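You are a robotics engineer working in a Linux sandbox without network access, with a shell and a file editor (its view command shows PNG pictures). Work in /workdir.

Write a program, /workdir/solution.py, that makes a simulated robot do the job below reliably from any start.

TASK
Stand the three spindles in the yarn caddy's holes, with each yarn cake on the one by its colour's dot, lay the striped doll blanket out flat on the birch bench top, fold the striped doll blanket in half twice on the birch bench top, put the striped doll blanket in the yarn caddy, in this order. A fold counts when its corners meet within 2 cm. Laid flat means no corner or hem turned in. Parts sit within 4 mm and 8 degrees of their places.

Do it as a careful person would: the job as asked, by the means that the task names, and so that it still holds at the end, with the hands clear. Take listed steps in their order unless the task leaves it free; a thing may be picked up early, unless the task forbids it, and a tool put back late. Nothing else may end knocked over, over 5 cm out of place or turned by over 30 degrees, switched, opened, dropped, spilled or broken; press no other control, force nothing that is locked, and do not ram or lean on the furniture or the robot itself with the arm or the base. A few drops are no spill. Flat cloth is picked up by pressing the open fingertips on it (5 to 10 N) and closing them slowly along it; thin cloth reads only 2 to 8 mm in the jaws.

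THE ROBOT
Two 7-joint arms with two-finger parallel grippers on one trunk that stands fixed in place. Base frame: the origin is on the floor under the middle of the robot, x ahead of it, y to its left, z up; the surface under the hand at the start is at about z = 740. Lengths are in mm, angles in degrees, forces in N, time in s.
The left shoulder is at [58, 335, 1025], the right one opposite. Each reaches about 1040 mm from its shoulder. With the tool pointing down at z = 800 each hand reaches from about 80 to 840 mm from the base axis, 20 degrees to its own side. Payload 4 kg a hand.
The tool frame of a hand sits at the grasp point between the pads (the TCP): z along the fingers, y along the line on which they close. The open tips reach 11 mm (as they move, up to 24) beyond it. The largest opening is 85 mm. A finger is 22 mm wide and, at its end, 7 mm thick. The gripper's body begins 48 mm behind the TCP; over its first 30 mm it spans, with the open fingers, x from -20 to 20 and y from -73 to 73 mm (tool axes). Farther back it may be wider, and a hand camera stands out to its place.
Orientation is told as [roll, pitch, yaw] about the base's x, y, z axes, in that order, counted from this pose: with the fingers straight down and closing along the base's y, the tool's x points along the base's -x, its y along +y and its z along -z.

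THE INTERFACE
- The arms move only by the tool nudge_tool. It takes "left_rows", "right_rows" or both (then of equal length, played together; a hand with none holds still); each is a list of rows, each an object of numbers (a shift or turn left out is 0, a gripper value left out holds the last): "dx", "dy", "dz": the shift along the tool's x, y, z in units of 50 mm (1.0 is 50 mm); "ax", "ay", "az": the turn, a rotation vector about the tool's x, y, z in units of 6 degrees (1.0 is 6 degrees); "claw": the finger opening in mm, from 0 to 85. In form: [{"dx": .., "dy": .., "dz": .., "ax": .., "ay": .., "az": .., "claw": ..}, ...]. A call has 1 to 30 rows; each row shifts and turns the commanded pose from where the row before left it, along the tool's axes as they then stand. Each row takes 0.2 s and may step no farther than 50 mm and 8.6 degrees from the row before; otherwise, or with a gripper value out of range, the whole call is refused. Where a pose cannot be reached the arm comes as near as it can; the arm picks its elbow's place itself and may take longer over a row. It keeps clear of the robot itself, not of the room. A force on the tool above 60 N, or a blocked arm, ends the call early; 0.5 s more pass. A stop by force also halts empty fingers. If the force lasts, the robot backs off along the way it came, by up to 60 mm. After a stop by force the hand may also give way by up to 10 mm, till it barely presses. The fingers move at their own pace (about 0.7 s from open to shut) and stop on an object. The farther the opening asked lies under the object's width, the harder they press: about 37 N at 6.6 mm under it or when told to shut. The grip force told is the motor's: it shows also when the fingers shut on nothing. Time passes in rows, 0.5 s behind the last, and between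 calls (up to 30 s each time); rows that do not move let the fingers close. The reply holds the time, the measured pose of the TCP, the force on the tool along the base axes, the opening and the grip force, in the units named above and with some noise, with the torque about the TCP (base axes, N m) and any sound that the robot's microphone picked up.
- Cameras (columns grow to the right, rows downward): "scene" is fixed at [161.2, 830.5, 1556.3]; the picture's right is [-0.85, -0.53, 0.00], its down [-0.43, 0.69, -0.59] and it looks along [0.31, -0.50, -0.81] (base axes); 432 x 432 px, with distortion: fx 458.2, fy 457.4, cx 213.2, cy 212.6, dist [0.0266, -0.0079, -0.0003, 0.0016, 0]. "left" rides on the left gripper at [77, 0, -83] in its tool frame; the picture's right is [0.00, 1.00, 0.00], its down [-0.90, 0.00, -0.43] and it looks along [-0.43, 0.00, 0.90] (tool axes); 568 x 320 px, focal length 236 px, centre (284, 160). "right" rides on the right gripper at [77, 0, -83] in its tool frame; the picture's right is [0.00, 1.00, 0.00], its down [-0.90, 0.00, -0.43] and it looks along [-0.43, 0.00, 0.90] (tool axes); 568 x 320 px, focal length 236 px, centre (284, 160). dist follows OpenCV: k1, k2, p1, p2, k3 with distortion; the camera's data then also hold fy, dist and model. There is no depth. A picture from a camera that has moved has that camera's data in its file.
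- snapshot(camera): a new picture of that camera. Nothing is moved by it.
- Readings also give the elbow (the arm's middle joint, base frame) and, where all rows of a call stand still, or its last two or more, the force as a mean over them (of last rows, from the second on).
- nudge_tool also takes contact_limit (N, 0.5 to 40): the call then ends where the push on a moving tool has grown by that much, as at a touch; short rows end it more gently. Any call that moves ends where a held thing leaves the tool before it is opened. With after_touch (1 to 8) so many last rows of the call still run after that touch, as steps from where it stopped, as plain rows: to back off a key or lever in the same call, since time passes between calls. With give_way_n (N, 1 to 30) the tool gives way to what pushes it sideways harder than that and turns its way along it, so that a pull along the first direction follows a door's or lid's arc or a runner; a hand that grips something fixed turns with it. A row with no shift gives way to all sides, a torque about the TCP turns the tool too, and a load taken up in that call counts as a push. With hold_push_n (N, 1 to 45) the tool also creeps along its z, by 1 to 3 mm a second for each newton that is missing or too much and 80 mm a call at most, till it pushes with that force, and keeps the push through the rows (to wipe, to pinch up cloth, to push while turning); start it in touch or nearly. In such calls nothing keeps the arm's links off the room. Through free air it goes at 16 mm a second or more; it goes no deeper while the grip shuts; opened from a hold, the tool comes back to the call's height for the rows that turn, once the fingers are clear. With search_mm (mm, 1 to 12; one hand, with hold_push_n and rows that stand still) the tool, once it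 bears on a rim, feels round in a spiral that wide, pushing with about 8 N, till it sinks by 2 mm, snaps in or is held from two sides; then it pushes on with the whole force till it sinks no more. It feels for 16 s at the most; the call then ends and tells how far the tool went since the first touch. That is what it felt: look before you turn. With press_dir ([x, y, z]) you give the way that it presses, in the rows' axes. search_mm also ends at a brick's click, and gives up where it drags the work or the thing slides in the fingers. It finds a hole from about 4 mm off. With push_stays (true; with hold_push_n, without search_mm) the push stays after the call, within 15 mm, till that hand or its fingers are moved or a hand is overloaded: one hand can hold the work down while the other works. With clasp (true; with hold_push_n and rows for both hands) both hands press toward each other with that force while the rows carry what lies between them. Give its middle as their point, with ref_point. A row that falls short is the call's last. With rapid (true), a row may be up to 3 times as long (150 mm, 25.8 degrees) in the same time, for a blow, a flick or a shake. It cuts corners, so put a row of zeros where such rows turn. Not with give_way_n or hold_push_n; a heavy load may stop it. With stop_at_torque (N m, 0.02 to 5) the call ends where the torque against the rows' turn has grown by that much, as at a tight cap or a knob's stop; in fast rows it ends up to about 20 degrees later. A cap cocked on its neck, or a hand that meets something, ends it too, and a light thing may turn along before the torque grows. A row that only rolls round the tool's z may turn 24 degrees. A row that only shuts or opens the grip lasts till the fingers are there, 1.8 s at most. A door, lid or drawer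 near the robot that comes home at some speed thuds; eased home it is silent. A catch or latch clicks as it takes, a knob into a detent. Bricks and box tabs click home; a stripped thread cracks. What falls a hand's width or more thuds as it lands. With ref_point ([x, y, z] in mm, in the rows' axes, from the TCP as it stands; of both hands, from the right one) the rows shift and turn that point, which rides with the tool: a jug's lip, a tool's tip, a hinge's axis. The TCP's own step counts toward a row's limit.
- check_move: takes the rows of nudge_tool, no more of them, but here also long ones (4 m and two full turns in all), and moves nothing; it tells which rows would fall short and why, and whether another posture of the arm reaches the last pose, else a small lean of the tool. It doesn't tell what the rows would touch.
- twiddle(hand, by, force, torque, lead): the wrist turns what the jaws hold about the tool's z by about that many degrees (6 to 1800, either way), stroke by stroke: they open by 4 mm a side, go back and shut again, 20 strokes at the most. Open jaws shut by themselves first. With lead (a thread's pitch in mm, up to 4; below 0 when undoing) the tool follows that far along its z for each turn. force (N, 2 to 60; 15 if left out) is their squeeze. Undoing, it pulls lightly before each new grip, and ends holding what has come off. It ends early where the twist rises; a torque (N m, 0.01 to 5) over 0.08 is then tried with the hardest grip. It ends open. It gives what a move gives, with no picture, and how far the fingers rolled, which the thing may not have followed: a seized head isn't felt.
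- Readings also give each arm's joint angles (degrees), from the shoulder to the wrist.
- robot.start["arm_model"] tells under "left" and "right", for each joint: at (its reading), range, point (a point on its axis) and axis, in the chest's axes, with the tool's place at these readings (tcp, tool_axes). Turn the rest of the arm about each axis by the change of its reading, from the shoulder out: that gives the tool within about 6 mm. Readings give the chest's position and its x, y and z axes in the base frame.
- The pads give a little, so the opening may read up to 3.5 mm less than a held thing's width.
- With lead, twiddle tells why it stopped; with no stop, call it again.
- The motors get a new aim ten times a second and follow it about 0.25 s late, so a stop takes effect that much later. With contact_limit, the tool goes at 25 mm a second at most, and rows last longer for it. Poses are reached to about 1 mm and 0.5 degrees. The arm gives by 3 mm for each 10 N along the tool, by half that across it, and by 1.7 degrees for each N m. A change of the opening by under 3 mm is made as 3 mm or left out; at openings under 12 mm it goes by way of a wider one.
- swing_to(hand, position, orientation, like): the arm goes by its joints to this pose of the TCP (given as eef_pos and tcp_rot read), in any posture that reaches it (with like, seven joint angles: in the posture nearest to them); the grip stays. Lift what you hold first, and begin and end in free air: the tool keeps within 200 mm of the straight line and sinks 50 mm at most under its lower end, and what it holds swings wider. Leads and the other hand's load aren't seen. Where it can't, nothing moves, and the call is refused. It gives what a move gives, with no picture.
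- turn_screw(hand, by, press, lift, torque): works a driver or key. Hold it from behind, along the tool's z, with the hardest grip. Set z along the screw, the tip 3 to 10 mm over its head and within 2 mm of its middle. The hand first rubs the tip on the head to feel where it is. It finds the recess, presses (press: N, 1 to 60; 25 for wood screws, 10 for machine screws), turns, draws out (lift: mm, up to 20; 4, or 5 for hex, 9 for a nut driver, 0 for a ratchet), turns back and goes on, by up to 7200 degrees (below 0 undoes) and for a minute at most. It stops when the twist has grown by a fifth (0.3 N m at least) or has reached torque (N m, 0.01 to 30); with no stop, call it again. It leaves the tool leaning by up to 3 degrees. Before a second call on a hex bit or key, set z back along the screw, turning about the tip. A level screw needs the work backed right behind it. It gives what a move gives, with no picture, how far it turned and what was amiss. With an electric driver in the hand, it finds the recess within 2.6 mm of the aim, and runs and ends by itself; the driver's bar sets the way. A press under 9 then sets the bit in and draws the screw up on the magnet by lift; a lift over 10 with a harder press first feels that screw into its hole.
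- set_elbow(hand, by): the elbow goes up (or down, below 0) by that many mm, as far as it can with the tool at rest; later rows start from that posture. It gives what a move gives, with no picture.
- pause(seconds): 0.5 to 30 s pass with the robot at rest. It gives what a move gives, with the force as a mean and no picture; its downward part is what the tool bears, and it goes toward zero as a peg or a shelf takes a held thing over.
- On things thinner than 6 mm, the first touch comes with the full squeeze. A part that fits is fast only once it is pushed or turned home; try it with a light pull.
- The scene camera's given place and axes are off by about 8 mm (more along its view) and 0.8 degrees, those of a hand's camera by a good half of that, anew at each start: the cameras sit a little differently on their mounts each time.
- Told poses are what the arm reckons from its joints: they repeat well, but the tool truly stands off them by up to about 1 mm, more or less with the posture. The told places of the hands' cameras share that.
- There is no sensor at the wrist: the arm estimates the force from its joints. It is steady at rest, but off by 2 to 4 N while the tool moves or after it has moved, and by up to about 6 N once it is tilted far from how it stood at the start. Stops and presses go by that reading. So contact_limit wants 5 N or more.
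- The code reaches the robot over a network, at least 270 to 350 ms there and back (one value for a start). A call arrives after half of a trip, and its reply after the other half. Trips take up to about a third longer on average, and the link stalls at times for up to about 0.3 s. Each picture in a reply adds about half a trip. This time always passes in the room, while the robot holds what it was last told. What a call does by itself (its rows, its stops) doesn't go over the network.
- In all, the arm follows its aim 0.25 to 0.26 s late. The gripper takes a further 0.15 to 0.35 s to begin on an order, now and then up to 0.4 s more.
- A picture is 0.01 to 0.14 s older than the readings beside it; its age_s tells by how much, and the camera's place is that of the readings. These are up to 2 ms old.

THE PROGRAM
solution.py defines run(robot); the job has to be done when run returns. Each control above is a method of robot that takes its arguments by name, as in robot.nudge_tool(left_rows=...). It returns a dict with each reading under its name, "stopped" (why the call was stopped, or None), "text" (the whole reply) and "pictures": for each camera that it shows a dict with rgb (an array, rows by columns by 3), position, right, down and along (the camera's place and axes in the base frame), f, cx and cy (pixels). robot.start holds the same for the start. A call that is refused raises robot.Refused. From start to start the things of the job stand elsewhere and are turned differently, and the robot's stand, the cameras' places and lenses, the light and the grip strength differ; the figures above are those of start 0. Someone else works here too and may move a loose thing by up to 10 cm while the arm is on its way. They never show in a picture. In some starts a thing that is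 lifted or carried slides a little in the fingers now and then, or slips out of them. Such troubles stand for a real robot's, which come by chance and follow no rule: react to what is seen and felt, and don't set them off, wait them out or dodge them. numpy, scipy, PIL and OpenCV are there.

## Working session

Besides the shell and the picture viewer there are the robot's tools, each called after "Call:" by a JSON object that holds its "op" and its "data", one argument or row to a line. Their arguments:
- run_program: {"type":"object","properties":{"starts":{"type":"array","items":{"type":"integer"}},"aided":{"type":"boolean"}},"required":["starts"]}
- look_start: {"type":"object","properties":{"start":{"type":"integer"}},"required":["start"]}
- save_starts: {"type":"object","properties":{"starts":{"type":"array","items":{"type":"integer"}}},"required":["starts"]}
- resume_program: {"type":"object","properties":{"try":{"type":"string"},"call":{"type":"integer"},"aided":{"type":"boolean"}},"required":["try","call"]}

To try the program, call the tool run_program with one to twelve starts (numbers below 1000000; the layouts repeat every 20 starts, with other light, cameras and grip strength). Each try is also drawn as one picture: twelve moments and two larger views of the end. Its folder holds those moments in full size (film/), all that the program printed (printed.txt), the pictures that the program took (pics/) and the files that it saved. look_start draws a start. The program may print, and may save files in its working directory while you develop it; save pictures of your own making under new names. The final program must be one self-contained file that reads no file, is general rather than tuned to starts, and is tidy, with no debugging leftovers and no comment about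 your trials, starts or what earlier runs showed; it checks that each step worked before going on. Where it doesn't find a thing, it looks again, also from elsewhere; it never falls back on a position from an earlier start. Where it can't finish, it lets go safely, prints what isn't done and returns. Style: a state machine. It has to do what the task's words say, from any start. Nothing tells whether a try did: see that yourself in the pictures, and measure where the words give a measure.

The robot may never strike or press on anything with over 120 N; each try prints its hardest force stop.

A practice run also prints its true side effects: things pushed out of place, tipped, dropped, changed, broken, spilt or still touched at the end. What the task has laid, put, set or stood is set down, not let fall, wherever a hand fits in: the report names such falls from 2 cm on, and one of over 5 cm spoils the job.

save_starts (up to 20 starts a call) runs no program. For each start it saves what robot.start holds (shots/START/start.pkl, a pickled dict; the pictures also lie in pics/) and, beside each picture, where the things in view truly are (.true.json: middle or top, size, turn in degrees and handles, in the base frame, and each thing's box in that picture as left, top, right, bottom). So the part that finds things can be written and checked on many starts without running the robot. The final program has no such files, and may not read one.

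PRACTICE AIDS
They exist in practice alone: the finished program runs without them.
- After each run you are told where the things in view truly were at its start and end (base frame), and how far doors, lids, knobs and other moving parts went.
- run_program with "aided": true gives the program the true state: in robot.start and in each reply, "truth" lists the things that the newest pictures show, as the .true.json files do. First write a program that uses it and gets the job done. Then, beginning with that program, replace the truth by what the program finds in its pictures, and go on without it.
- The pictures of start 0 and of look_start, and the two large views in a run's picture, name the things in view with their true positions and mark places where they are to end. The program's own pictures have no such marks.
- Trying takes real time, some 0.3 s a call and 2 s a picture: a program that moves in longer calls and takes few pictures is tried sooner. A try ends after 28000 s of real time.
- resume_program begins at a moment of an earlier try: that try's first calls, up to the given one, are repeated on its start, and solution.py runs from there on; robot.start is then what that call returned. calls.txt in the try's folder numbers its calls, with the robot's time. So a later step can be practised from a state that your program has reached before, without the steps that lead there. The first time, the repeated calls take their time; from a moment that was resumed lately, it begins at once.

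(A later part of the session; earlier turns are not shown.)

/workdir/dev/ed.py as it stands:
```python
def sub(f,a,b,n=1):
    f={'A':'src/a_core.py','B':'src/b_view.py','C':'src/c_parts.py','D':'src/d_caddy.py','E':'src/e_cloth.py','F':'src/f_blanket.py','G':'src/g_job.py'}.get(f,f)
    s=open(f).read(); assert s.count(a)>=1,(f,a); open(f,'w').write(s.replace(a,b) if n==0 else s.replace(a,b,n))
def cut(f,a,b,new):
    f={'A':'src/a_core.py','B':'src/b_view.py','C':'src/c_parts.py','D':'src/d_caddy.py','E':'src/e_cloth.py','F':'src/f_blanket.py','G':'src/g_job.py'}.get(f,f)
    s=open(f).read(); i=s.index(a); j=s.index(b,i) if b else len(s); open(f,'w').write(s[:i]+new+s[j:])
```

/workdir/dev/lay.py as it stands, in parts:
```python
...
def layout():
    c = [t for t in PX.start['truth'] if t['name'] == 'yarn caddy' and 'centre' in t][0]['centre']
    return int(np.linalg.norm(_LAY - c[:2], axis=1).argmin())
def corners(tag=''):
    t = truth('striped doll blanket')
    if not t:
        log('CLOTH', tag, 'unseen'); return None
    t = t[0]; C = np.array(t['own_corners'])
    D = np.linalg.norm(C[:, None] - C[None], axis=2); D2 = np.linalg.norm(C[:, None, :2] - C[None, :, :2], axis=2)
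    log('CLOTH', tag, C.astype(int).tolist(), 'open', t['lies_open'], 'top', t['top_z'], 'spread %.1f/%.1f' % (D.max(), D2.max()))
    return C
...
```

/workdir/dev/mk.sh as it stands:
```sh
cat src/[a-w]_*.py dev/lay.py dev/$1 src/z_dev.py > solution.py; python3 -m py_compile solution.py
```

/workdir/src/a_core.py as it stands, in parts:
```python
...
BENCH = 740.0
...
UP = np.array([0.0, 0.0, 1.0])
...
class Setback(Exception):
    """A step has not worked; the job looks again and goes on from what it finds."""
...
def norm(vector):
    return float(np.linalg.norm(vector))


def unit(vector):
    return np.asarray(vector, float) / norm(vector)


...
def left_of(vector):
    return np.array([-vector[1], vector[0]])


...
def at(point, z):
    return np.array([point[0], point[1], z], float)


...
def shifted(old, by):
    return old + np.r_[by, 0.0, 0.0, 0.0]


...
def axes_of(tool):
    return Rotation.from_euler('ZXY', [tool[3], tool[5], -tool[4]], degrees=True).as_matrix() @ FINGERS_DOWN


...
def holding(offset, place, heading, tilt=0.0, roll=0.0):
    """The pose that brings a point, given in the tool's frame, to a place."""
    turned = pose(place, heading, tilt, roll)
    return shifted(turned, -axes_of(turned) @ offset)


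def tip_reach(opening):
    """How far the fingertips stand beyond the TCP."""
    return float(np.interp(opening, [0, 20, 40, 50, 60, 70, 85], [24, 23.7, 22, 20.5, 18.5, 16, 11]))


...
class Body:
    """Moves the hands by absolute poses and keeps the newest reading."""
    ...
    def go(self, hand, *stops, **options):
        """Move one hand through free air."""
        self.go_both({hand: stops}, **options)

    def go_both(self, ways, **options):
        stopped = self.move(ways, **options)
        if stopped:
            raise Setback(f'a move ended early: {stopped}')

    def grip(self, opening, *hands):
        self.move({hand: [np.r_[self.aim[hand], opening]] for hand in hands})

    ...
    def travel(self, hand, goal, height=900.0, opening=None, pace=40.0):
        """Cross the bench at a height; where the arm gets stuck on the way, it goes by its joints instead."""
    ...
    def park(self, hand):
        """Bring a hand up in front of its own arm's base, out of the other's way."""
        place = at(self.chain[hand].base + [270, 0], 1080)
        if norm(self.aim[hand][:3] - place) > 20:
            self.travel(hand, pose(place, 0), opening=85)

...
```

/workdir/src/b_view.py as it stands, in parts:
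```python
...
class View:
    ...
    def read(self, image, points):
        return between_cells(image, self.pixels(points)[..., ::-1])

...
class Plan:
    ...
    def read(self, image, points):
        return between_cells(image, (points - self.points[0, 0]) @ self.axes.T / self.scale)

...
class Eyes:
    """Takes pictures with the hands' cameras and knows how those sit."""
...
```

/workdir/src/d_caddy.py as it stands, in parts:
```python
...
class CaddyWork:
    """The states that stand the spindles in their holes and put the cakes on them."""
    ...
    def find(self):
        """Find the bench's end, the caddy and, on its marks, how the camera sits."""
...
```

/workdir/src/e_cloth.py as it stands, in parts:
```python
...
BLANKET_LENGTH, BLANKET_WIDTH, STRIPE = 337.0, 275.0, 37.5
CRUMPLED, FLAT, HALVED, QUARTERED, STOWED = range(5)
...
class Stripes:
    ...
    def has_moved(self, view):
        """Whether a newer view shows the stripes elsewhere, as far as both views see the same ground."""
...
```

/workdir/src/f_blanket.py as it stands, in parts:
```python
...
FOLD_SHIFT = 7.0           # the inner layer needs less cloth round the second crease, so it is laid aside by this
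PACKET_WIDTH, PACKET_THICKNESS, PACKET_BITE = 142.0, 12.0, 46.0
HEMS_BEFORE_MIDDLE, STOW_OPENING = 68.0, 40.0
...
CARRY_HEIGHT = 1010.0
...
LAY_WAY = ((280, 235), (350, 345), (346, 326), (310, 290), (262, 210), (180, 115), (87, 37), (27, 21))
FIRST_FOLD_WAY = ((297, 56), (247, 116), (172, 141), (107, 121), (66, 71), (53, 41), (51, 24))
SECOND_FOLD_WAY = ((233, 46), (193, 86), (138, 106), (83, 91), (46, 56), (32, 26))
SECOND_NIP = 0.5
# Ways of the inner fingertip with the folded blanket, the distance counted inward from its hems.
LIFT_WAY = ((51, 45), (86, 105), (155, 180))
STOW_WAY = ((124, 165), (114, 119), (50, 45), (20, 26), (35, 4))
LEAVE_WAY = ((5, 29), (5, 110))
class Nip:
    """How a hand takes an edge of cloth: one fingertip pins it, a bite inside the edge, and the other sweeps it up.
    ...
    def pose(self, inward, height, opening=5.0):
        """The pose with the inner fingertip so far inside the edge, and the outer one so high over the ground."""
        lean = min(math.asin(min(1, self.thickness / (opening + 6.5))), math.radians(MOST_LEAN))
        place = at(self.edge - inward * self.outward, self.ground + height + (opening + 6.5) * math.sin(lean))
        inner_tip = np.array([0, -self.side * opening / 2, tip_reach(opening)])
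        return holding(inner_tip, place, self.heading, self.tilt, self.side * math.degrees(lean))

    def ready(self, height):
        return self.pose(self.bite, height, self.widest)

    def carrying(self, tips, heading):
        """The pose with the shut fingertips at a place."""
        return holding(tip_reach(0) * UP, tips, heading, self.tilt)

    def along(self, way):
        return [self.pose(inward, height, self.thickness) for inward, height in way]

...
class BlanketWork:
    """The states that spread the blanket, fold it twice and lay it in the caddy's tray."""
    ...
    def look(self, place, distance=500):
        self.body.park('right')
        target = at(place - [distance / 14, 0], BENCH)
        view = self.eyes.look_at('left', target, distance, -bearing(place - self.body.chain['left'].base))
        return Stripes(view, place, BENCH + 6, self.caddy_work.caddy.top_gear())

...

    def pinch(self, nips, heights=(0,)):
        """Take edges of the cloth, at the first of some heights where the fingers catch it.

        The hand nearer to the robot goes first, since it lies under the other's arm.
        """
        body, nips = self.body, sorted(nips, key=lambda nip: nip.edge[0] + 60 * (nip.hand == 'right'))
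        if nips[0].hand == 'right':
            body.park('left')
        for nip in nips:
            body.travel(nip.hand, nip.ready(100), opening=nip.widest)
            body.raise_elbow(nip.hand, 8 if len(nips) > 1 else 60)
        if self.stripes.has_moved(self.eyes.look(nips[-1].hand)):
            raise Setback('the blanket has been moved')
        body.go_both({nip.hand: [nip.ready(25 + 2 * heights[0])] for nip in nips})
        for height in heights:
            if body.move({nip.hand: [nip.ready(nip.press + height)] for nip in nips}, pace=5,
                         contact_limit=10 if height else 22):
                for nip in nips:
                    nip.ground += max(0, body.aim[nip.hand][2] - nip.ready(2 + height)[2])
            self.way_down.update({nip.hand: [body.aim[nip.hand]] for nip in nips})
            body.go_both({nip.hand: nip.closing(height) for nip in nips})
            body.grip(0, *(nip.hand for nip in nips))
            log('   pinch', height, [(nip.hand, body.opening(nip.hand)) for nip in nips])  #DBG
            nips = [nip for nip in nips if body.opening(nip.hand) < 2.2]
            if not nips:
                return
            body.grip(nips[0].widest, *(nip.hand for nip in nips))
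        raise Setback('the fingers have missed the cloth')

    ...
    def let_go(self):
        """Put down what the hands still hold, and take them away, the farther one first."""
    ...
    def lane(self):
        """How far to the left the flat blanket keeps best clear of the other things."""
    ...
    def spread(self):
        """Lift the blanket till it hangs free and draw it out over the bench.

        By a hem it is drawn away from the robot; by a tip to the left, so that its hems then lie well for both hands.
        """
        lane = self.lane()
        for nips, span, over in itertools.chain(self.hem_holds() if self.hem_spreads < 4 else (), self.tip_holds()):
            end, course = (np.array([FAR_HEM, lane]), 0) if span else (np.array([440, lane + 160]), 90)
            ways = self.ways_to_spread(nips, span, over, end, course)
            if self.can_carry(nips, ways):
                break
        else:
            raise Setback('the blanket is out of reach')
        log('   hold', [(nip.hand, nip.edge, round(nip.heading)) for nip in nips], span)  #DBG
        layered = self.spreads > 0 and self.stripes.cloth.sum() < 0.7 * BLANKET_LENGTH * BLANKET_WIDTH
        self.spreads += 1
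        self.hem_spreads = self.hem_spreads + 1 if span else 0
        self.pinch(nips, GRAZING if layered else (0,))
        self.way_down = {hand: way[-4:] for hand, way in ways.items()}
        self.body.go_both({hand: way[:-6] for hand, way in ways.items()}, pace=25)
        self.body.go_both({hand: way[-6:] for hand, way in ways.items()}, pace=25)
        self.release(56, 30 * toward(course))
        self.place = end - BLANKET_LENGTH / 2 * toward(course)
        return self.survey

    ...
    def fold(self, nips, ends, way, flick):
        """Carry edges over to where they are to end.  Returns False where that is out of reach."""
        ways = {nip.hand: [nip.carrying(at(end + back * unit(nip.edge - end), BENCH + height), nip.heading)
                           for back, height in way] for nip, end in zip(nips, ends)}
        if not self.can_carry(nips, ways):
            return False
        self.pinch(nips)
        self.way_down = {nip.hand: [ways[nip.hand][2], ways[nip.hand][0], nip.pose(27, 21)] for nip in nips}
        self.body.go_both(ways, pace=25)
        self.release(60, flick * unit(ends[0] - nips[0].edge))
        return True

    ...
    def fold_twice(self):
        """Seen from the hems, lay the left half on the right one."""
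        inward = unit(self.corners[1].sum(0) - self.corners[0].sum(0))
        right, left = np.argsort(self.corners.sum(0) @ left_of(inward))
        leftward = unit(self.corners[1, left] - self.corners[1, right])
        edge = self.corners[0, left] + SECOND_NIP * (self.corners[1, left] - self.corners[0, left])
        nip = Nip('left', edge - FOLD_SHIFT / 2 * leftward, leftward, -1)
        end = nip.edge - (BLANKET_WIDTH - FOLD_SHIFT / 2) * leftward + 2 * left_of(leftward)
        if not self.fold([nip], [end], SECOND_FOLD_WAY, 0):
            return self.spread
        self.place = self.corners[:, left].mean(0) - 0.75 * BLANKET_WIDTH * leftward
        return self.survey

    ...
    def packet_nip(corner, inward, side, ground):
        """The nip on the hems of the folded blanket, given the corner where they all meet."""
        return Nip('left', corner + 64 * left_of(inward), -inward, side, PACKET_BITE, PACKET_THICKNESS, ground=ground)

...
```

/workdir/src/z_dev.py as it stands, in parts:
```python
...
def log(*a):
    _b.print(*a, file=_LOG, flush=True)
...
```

```bash
cd /workdir; cat dev/r4.py dev/r5.py dev/r8.py | cut -c1-220; for d in runs/01[3-9]* runs/02[0-1]* runs/02[7-9]*; do echo $d $(grep -c . $d/log.txt) $(grep '^TRY\|^VAR\|^STOW\|^EXP' $d/log.txt | head -3 | cut -c1-80); done 2>/dev/null | head -40
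```

```text
def run(robot):
    body = Body(robot); eyes = Eyes(body); work = CaddyWork(body, eyes); bw = BlanketWork(body, eyes, work)
    L = layout(); k = [0, 2, 4, 6, 7, 9, 12, 14, 15, 16, 18, 19].index(L)
    body.park('right'); work.find()
    state = bw.survey; n = 0
    while state != bw.stow and n < 14:
        log('STATE', state.__name__); n += 1
        try: state = state()
        except Setback as e:
            log('SETBACK', e); bw.let_go(); state = bw.survey
    if state != bw.stow: return
    C0 = corners('first'); order = np.argsort(C0[:, 2]); c = bw.corners
    for j in range(3):
        kind = ['hemmid', 'hem100', 'crease2', 'crease1', 'closed', 'midU', 'midN', 'crease2', 'hemmid', 'side120', 'crease1', 'midU'][k]
        C = corners('before')
        end = int(np.argmin(np.linalg.norm(c.mean(1) - C[:, :2].mean(0), axis=1)))
        side = int(np.argmin(np.linalg.norm(c[end] - C[:, :2].mean(0), axis=1)))
        k0 = c[end, side]; u = unit(c[end, 1 - side] - k0); n = unit(c[1 - end, side] - k0)
        U = norm(c[end, 1 - side] - k0); N = norm(c[1 - end, side] - k0)
        def rel(tag, C):
            R = np.c_[(C[order, :2] - k0) @ np.array([u, n]).T, C[order, 2] - 740]
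            D = np.linalg.norm(R[:, None] - R[None], axis=2); D2 = np.linalg.norm(R[:, None, :2] - R[None, :, :2], axis=2)
            log('REL', kind, tag, R.round().astype(int).tolist(), '%.1f/%.1f' % (D.max(), D2.max()))
        rel('before', C)
        try:
            if kind.startswith('mid'):
                m = c.mean((0, 1)); h = bearing(n if kind == 'midU' else u); W = 70 if k < 8 else 50
                P = lambda z, o: np.r_[pose(at(m, BENCH + z + tip_reach(o)), h), o if o > 8 else 0]
                body.travel('left', P(80, W)[:6], opening=W); body.go('left', P(30, W)); body.move({'left': [P(7, W)]}, pace=5, contact_limit=25)
                body.go('left', *[P(7, o) for o in range(W - 4, 5, -4)]); body.grip(0, 'left'); log('OPEN', body.opening('left'), body.told('left', 'finger_force'), body.told('left', 'force'))
                body.go('left', P(150, 5), pace=25); rel('carried', corners('carried')); PX.snapshot(camera='scene'); log('OPEN', body.opening('left'))
                body.move({'left': [P(10, 5)]}, pace=15)
                body.go('left', *[P(10, o) for o in range(20, W + 1, 5)], P(10, W), P(10, W), P(100, W))
            else:
                edge, out, length, bite = {'hemmid': (k0 + 68 * u, -n, 170, 46), 'hem100': (k0 + 100 * u, -n, 170, 46), 'crease2': (c[:, 1 - side].mean(0), u, 143, 46),
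                                           'crease1': (c[1 - end].mean(0), n, 170, 46), 'closed': (c[1 - end, 1 - side] - 3 * (u + n), u + n, 215, 50), 'side120': (k0 + 115 * n, -u, 143, 50)}[kind]
                nip = next(filter(bw.in_reach, [Nip('left', edge, out, sd, bite, PACKET_THICKNESS) for sd in ((1, -1) if abs(wrap(bearing(out) + 90)) < 100 else (-1, 1))]))
                bw.pinch([nip]); log('OPEN', body.opening('left'), body.told('left', 'finger_force'), body.told('left', 'force'))
                def held(*sz): return [nip.pose(s, z, 12) for s, z in sz]
                body.go('left', *held((bite + 5, 45), (bite + 40, 105), (length - 15, length + 10)), pace=25); rel('carried', corners('carried')); PX.snapshot(camera='scene')
                log('OPEN', body.opening('left'))
                body.go('left', *held((length - 15, length - bite + 20), (length - 45, length - bite - 5), (bite + 15, 45), (bite - 10, 6)), pace=25)
                body.grip(50, 'left'); bw.way_down = {}
                body.go('left', *held((bite - 30, 31), (bite - 30, 110)), pace=25)
        except Setback as e:
            log('SETBACK', e); bw.let_go()
        bw.stripes = bw.look(bw.place, 400); bw.stripes.rough = None; bw.stripes.corners(QUARTERED); rel('after', corners('after'))
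        c = bw.stripes.rough
        if c is None: break
        bw.place = c.mean((0, 1))
def run(robot):
    body = Body(robot); eyes = Eyes(body); work = CaddyWork(body, eyes); bw = BlanketWork(body, eyes, work)
    L = layout(); k = [1, 3, 5, 8, 9, 10, 11, 13, 14, 17, 18, 19].index(L)
    body.park('right'); work.find()
    state = bw.survey; n = 0
    while state != bw.stow and n < 14:
        log('STATE', state.__name__); n += 1
        try: state = state()
        except Setback as e:
            log('SETBACK', e); bw.let_go(); state = bw.survey
    if state != bw.stow: return
    C0 = corners('first'); order = np.argsort(C0[:, 2]); c = bw.corners
    global PACKET_LEAN
    for j in range(2):
        kind = ['base', 'reverse', 'high', 'inward', 'bite38', 'lean35'][k % 6]
        C = corners('before')
        end = int(np.argmin(np.linalg.norm(c.mean(1) - C[:, :2].mean(0), axis=1)))
        side = int(np.argmin(np.linalg.norm(c[end] - C[:, :2].mean(0), axis=1)))
        k0 = c[end, side]; u = unit(c[end, 1 - side] - k0); n = unit(c[1 - end, side] - k0)
        U = norm(c[end, 1 - side] - k0); N = norm(c[1 - end, side] - k0)
        def rel(tag, C):
            R = np.c_[(C[order, :2] - k0) @ np.array([u, n]).T, C[order, 2] - 740]
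            D = np.linalg.norm(R[:, None] - R[None], axis=2); D2 = np.linalg.norm(R[:, None, :2] - R[None, :, :2], axis=2)
            log('REL', kind, tag, R.round().astype(int).tolist(), '%.1f/%.1f' % (D.max(), D2.max()))
        rel('before', C)
        try:
            bite, length = (38 if kind == 'bite38' else 46), 170
            if kind == 'lean35': PACKET_LEAN = 35.0
            nip = Nip('left', k0 + 64 * u, -n, 1, bite, 15.0 if kind == 'lean35' else PACKET_THICKNESS)
            bw.pinch([nip]); log('OPEN', body.opening('left'), body.told('left', 'finger_force'), body.told('left', 'force')); rel('pinched', corners('pinched'))
            def held(*sz): return [nip.pose(s, z, 12) for s, z in sz]
            body.go('left', *held((bite + 5, 45), (bite + 40, 105), (length - 15, length + 10)), pace=25); rel('carried', corners('carried')); PX.snapshot(camera='scene')
            log('OPEN', body.opening('left'))
            last = {'reverse': [(bite - 4, 8), (bite, 2)], 'high': [(bite - 10, 18)], 'inward': [(bite - 15, 26), (bite, 4)]}.get(kind, [(bite - 10, 6)])
            body.go('left', *held((length - 15, length - bite + 20), (length - 45, length - bite - 5), (bite + 15, 45), *last), pace=25)
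            bw.way_down = {}; eyes.look('left'); rel('down', corners('down'))
            if kind == 'reverse':
                body.go('left', *[np.r_[nip.pose(bite, 2, o), o] for o in (20, 26, 32, 38, 44, 50, 56, 56, 56)], nip.pose(bite, 110, 56))
            else:
                body.grip(50, 'left')
                body.go('left', *held((bite - 30, 31 + last[-1][1] - 6), (bite - 30, 110)), pace=25)
        except Setback as e:
            log('SETBACK', e); bw.let_go()
        bw.stripes = bw.look(bw.place, 400); bw.stripes.rough = None; bw.stripes.corners(QUARTERED); rel('after', corners('after'))
        c = bw.stripes.rough
        if c is None: break
        bw.place = c.mean((0, 1))
def run(robot):
    body, eyes, cw, bw = resumed(robot, [565.4, 369.2], -132.0, [-0.3, 3.8, 6.9, 0.2, 0.2, 0.1], [0.6, 0.2, 0], FLAT, [437, 47])
    for y, x, o, h, head in ((160, 385, 24, 7, 86), (-55, 372, 36, 7, 86), (160, 385, 36, 9, 86), (-55, 372, 24, 5, 86)):
        def P(z, o): return pose([x, y, BENCH + z + tip_reach(o)], head)
        body.travel('left', P(60, o), 880, opening=o)
        body.move({'left': [P(22, o)]}); body.move({'left': [P(h, o)]}, pace=4)
        body.move({'left': [np.r_[P(h, k), k if k > 8 else 0] for k in np.r_[np.arange(o - 4, 11, -4), 6]]}); body.grip(0, 'left')
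        body.move({'left': [P(70, 0)]}, pace=20); eyes.look('left'); corners('lifted %s' % ((o, h),))
        body.move({'left': [P(12, 0)]}, pace=20); body.grip(50, 'left'); body.move({'left': [P(90, 0)]})
runs/013_start17 20
runs/014_start17 20
runs/015_start17 21
runs/016_start17 21
runs/017_start17 22
runs/018_start17 22
runs/019_start0 36
runs/019_start14 36
runs/019_start18 35
runs/019_start3 30
runs/019_start4 30
runs/019_start9 36
runs/020_start17 38
runs/021_start17 255
runs/021_start3 145
runs/027_start110 24
runs/028_start110 16
runs/029_start110 25
```

```bash
cd /workdir; for d in runs/024_* runs/025_*; do grep '^REL' $d/log.txt | grep -v carried | awk -v d=${d#runs/} '{k=$2; t=$3; v=$NF; if (t=="before" || t=="after") s=s" "t":"v} END {print d, k, s}'; done; for d in runs/025_*; do grep '^REL' $d/log.txt | head -5 | cut -c5-120; done | head -62
```

```text
024_start0 hemmid  before:19.1/14.0 after:19.4/18.7 before:19.3/18.6 after:24.6/23.9 before:24.8/24.1 after:31.4/31.1
024_start12 midN  before:21.7/16.9 after:36.4/34.4 before:36.4/34.4 after:42.4/40.4 before:42.2/40.1 after:33.1/30.8
024_start14 crease2  before:18.5/13.6 after:59.1/59.1 before:59.6/59.6 after:60.1/60.0 before:60.2/60.1 after:59.1/57.2
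024_start15 hemmid  before:20.7/20.1 after:21.5/21.5 before:21.2/21.2 after:26.5/26.5 before:26.5/26.5 after:24.1/24.1
024_start16 side120  before:15.6/12.0 after:63.0/62.8 before:63.1/62.9 after:60.6/60.4 before:60.4/60.2 after:82.1/82.0
024_start18 crease1  before:23.0/20.2 after:21.4/19.2 before:21.3/19.0 after:23.5/21.7 before:23.3/21.5 after:40.0/39.6
024_start19 midU  before:20.2/16.9 after:62.3/62.1 before:62.2/62.0 after:73.7/73.4 before:73.8/73.5 after:67.6/65.4
024_start2 hem100  before:21.2/17.1 after:20.0/19.0 before:20.0/19.1 after:28.7/24.6 before:28.4/24.1 after:42.7/42.6
024_start4 crease2  before:19.7/15.5 after:73.3/73.3 before:74.1/74.1 after:80.2/80.2 before:79.6/79.6 after:81.0/81.0
024_start6 crease1  before:19.5/18.1 after:24.4/22.7 before:24.4/22.7 after:37.4/37.4 before:37.5/37.4 after:38.9/38.5
024_start7 closed  before:20.0/16.4 after:23.9/23.9 before:23.9/23.9 after:32.3/18.0 before:32.3/18.0 after:32.3/18.0
024_start9  
025_start1 base  before:18.7/11.3 after:20.6/14.4 before:20.6/14.4 after:21.2/16.0
025_start10 lean35  before:18.0/13.4 after:16.5/14.4 before:16.4/14.4 after:17.2/16.1
025_start11 base  before:20.6/17.4 after:41.6/41.6 before:41.4/41.4 after:61.7/61.4
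025_start13 reverse  before:17.7/14.6 after:17.7/16.8 before:17.7/16.9 after:24.3/23.8
025_start14 high  before:19.1/14.8 after:20.8/15.0 before:20.8/15.0 after:20.7/16.1
025_start17 inward  before:18.4/13.0 after:16.4/13.1 before:16.4/13.1 after:16.6/13.7
025_start18 bite38  before:17.7/12.9 after:20.0/11.0 before:20.0/11.0 after:17.1/13.0
025_start19 lean35  before:19.4/13.5 after:20.4/15.7 before:20.4/15.8 after:19.0/16.7
025_start3 reverse  before:19.1/13.7 after:17.9/15.2 before:17.9/15.2 after:25.4/25.1
025_start5 high  before:19.1/14.6 after:19.8/14.0 before:19.7/13.9 after:24.2/21.6
025_start8 inward  before:18.9/15.2 after:17.7/13.1 before:17.8/13.1 after:18.3/14.7
025_start9 bite38  before:19.3/13.9 after:27.4/24.1 before:27.4/24.1 after:31.7/29.3
base before [[6, -2, 3], [1, -2, 8], [-2, 2, 12], [9, 5, 20]] 18.7/11.3
base pinched [[24, 8, 3], [14, 6, 7], [9, 9, 14], [15, 18, 42]] 41.4/15.1
base carried [[25, 118, 175], [17, 114, 185], [9, 119, 193], [17, 131, 220]] 47.5/17.0
base down [[13, 10, 3], [15, -2, 7], [13, -2, 14], [20, 4, 45]] 43.0/12.0
base after [[8, 11, 3], [3, 0, 3], [0, -1, 8], [13, 0, 20]] 20.6/14.4
lean35 before [[6, 0, 3], [-1, 0, 8], [-2, 1, 13], [12, 3, 20]] 18.0/13.4
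lean35 pinched [[28, 5, 3], [18, 3, 6], [11, 5, 11], [17, 18, 40]] 40.6/17.0
lean35 carried [[33, 115, 173], [20, 113, 183], [13, 116, 189], [21, 125, 215]] 44.8/19.9
lean35 down [[25, -4, 3], [17, -4, 5], [11, -4, 11], [17, 6, 45]] 43.8/14.0
lean35 after [[12, 0, 3], [1, 0, 6], [-2, -2, 10], [12, 0, 18]] 16.5/14.4
base before [[2, 10, 3], [-4, 1, 8], [0, 1, 13], [9, 12, 19]] 20.6/17.4
base pinched [[12, 22, 3], [2, 12, 5], [6, 16, 14], [11, 31, 41]] 41.9/21.4
base carried [[34, 115, 160], [28, 107, 163], [14, 119, 183], [17, 131, 204]] 49.9/26.9
base down [[31, 30, 2], [6, 1, 3], [13, 0, 7], [18, 7, 39]] 45.7/38.3
base after [[28, 32, 3], [-5, 6, 3], [0, 3, 6], [13, 3, 16]] 41.6/41.6
reverse before [[9, -1, 3], [1, -2, 8], [0, -2, 14], [12, 7, 19]] 17.7/14.6
reverse pinched [[26, 12, 3], [18, 6, 9], [12, 10, 17], [21, 20, 40]] 38.2/14.4
reverse carried [[26, 120, 177], [18, 114, 185], [13, 117, 193], [21, 129, 218]] 42.2/15.4
reverse down [[21, 14, 3], [18, 5, 8], [14, 6, 17], [23, 15, 43]] 40.1/12.9
reverse after [[17, 11, 3], [5, 1, 3], [3, 1, 8], [17, 2, 16]] 17.7/16.8
high before [[6, 0, 3], [-2, -2, 8], [-1, 0, 14], [11, 6, 20]] 19.1/14.8
high pinched [[17, 7, 7], [10, 3, 14], [9, 6, 20], [20, 23, 47]] 43.2/22.5
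high carried [[18, 117, 177], [14, 110, 181], [12, 115, 190], [20, 129, 218]] 42.8/20.0
high down [[19, -2, 16], [12, -7, 19], [12, -3, 26], [21, 12, 59]] 45.3/21.1
high after [[5, -4, 10], [-2, -8, 17], [-1, -7, 22], [13, -7, 29]] 20.8/15.0
inward before [[12, -3, 3], [0, -4, 8], [0, 2, 13], [7, 7, 18]] 18.4/13.0
inward pinched [[25, 8, 4], [14, 3, 9], [11, 10, 18], [16, 20, 37]] 36.3/17.3
inward carried [[27, 118, 176], [19, 112, 179], [13, 119, 193], [16, 130, 213]] 40.4/18.0
inward down [[24, 8, 3], [18, 1, 5], [17, 8, 15], [17, 27, 50]] 51.9/26.0
inward after [[9, 14, 3], [-3, 8, 6], [-2, 9, 11], [8, 11, 18]] 16.4/13.1
bite38 before [[5, 0, 3], [-1, -2, 8], [-2, 2, 13], [8, 7, 19]] 17.7/12.9
bite38 pinched [[14, 2, 3], [10, 0, 7], [9, 4, 23], [17, 17, 38]] 38.2/18.5
bite38 carried [[18, 117, 178], [15, 114, 186], [7, 125, 203], [14, 139, 215]] 43.2/25.0
bite38 down [[13, -2, 3], [11, -5, 7], [10, -3, 20], [16, 8, 42]] 40.4/14.0
bite38 after [[3, 15, 3], [-3, 11, 7], [-3, 11, 12], [8, 11, 22]] 20.0/11.0
lean35 before [[8, -2, 3], [2, -3, 8], [0, -2, 13], [12, 4, 21]] 19.4/13.5
lean35 pinched [[26, 11, 3], [16, 7, 7], [9, 10, 13], [18, 24, 43]] 43.0/17.1
lean35 carried [[24, 122, 178], [15, 116, 186], [10, 118, 193], [19, 131, 223]] 46.1/16.0
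lean35 down [[18, 8, 3], [15, -3, 9], [10, -1, 16], [17, 9, 46]] 43.0/12.3
lean35 after [[15, 5, 3], [6, -6, 3], [4, -6, 7], [15, -3, 21]] 20.4/15.7
reverse before [[7, -3, 3], [1, -3, 8], [-1, 1, 13], [11, 6, 19]] 19.1/13.7
reverse pinched [[23, 13, 4], [15, 8, 12], [10, 14, 19], [18, 22, 37]] 34.7/14.6
reverse carried [[26, 123, 178], [17, 117, 191], [11, 123, 199], [19, 134, 216]] 40.0/16.3
reverse down [[18, 16, 3], [16, 6, 12], [11, 11, 24], [18, 25, 49]] 46.9/19.3
reverse after [[14, 14, 3], [4, 2, 3], [2, 4, 8], [15, 4, 17]] 17.9/15.2
high before [[6, -2, 3], [-1, -1, 8], [-1, 2, 13], [11, 7, 19]] 19.1/14.6
high pinched [[21, 8, 3], [15, 8, 13], [11, 10, 19], [19, 22, 43]] 42.4/15.0
high carried [[24, 120, 174], [17, 116, 191], [13, 120, 198], [22, 132, 221]] 48.5/16.8
high down [[17, 8, 8], [14, -1, 27], [10, 2, 34], [21, 13, 59]] 51.4/15.8
high after [[1, 7, 3], [-2, -3, 6], [-2, -3, 12], [11, -3, 17]] 19.8/14.0
inward before [[9, 1, 3], [5, 3, 8], [0, 1, 13], [13, 9, 20]] 18.9/15.2
inward pinched [[29, 13, 7], [22, 14, 12], [17, 9, 15], [20, 28, 46]] 42.8/19.4
inward carried [[34, 123, 181], [26, 125, 186], [21, 121, 190], [24, 145, 223]] 48.5/24.3
inward down [[23, 15, 8], [17, 16, 14], [11, 13, 18], [22, 35, 58]] 54.2/25.2
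inward after [[9, 14, 3], [4, 16, 7], [-2, 10, 7], [11, 10, 19]] 17.7/13.1
bite38 before [[7, 0, 3], [2, 2, 8], [0, 0, 13], [12, 8, 20]] 19.3/13.9
bite38 pinched [[31, 5, 8], [21, 3, 15], [16, 3, 32], [22, 12, 35]] 29.4/15.1
bite38 carried [[43, 116, 176], [43, 112, 183], [39, 108, 188], [24, 132, 209]] 41.8/29.0
bite38 down [[45, -5, 23], [18, -1, 12], [14, -6, 33], [20, 3, 36]] 32.6/31.0
bite38 after [[35, -21, 16], [16, -11, 3], [11, -18, 3], [16, -13, 17]] 27.4/24.1
```

```bash
cd /workdir; sed -n 1,60p src/c_parts.py | grep -n 'TRAY\|WALL\|CADDY' ; grep -n 'def in_tray' -A6 src/c_parts.py; grep -n 'def solid' -A16 src/c_parts.py; python3 - <<'EOF'
exec(open('dev/ed.py').read())
sub('F','''    def carrying(self, tips, heading):
        """The pose with the shut fingertips at a place."""
        return holding(tip_reach(0) * UP, tips, heading, self.tilt)''','''    def carrying(self, tips, heading, trail=0.0):
        """The pose with the shut fingertips at a place, and swung outward by an angle."""
        return holding(tip_reach(0) * UP, tips, heading, self.tilt, -self.side * trail)''')
cut('F',"FIRST_FOLD_WAY =","# Ways of the inner",'''# In a fold the fingers also trail by an angle, so that the cloth does not hang in a loop ahead of them.
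FIRST_FOLD_WAY = ((297, 56, 0), (247, 116, 8), (172, 141, 16), (107, 121, 20), (68, 71, 16), (56, 41, 8), (54, 24, 0))
SECOND_FOLD_WAY = ((233, 46, 0), (193, 86, 7), (138, 106, 14), (83, 91, 16), (45, 56, 10), (30, 26, 0))
''')
sub('F','''BENCH + height), nip.heading)
                           for back, height in way]''','''BENCH + height), nip.heading, trail)
                           for back, height, trail in way]''')
sub('F','''        edge = self.corners[0, left] + SECOND_NIP * (self.corners[1, left] - self.corners[0, left])
        nip = Nip('left', edge - FOLD_SHIFT / 2 * leftward, leftward, -1)
        end = nip.edge - (BLANKET_WIDTH - FOLD_SHIFT / 2) * leftward + 2 * left_of(leftward)
''','''        nip = Nip('left', self.corners[:, left].mean(0) - FOLD_SHIFT / 2 * leftward, leftward, -1)
        end = nip.edge - (BLANKET_WIDTH - FOLD_SHIFT / 2) * leftward + 1 * inward
''')
sub('F',"self.place = self.corners[:, left].mean(0) - 0.75","self.place = nip.edge - 0.75")
sub('F','''    def pinch(self, nips, heights=(0,)):
        """Take edges of the cloth, at the first of some heights where the fingers catch it.

        The hand nearer to the robot goes first, since it lies under the other's arm.
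        """
''','''    def reach_over(self, nips):
        """Bring hands over their nips.  The one nearer to the robot goes first, since it lies under the other's arm."""
''')
sub('F','''        if self.stripes.has_moved(self.eyes.look(nips[-1].hand)):
            raise Setback('the blanket has been moved')
        body.go_both({nip.hand: [nip.ready(25''','''        if self.shape > CRUMPLED and self.stripes.has_moved(self.eyes.look('left')):
            raise Setback('the blanket has been moved')

    def pinch(self, nips, heights=(0,)):
        """Take edges of the cloth, at the first of some heights where the fingers catch it."""
        body = self.body
        self.reach_over(nips)
        body.go_both({nip.hand: [nip.ready(25''')
sub('F','''        lane = self.lane()
''','''        self.shape, lane = CRUMPLED, self.lane()
''')
EOF
cat > dev/r5.py <<'EOF'
STARTS = [0, 1, 2, 3, 4, 5, 6, 7, 8, 11, 13, 17]
def run(robot):
    global FIRST_FOLD_WAY, SECOND_FOLD_WAY, PACKET_BITE
    body = Body(robot); eyes = Eyes(body); work = CaddyWork(body, eyes); bw = BlanketWork(body, eyes, work)
    k = STARTS.index(layout())
    f1 = (1, 1.6, 0)[k % 3]; f2 = (1, 0.7)[k // 6]
    FIRST_FOLD_WAY = [(a, b, c * f1) for a, b, c in FIRST_FOLD_WAY]; SECOND_FOLD_WAY = [(a, b, c * f2) for a, b, c in SECOND_FOLD_WAY]
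    kind = ('now', 'bite54', 'pivot', 'bite54pivot')[k % 4]
    log('KIND', f1, f2, kind)
    body.park('right'); work.find()
    state = bw.survey; n = 0
    while state != bw.stow and n < 12:
        log('STATE', state.__name__); n += 1
        try: state = state()
        except Setback as e:
            log('SETBACK', e); state = bw.let_go
    if state != bw.stow: return
    C0 = corners('first'); order = np.argsort(C0[:, 2]); c = bw.corners
    if 'bite54' in kind: PACKET_BITE = 54.0
    for j in range(2):
        inward = unit(c[1].sum(0) - c[0].sum(0)); corner = min(c[0], key=lambda corner: corner @ left_of(inward))
        def rel(tag):
            C = corners(tag); R = np.c_[(C[order, :2] - corner) @ np.array([left_of(inward), inward]).T, C[order, 2] - 740]
            D = np.linalg.norm(R[:, None] - R[None], axis=2); D2 = np.linalg.norm(R[:, None, :2] - R[None, :, :2], axis=2)
            log('REL', kind, tag, R.round().astype(int).tolist(), '%.0f/%.0f' % (D.max(), D2.max()))
        rel('before')
        try:
            take = bw.packet_nip(corner, inward, 1, BENCH); d = PACKET_BITE - 46
            bw.pinch([take]); rel('pinched')
            body.go('left', *take.along([(a + d, b) for a, b in LIFT_WAY]), pace=25)
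            way = take.along([(a + d, b) for a, b in STOW_WAY])
            body.travel('left', pose([460, 330, 1010], 0, 0, way[0][5]), CARRY_HEIGHT, pace=25)
            body.travel('left', way[0], CARRY_HEIGHT, pace=25)
            eyes.look('left'); rel('carried')
            body.go('left', *way[1:], pace=25); bw.way_down = {}
            if 'pivot' in kind:
                y = axes_of(body.aim['left'])[:, 1] * -take.side
                body.go('left', *[np.r_[shifted(body.aim['left'], y * (o - 12) / 2), o] for o in (20, 30, 40, 50, 50)])
                body.go('left', shifted(body.aim['left'], at(-32 * inward, 12)), shifted(body.aim['left'], at(-32 * inward, 100)), pace=25)
            else:
                body.grip(STOW_OPENING, 'left')
                body.go('left', *[np.r_[stop, 50] for stop in take.along(LEAVE_WAY)], pace=25)
        except Setback as e:
            log('SETBACK', e); bw.let_go()
        bw.stripes = bw.look(bw.place); bw.stripes.rough = None; bw.stripes.corners(QUARTERED); rel('after')
        c = bw.stripes.rough
        if c is None: break
        bw.place = c.mean((0, 1))
EOF
sh dev/mk.sh r5.py
```

```text
49:    level, hits = TRAY_FLOOR + SPINDLE_RADIUS, []
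```

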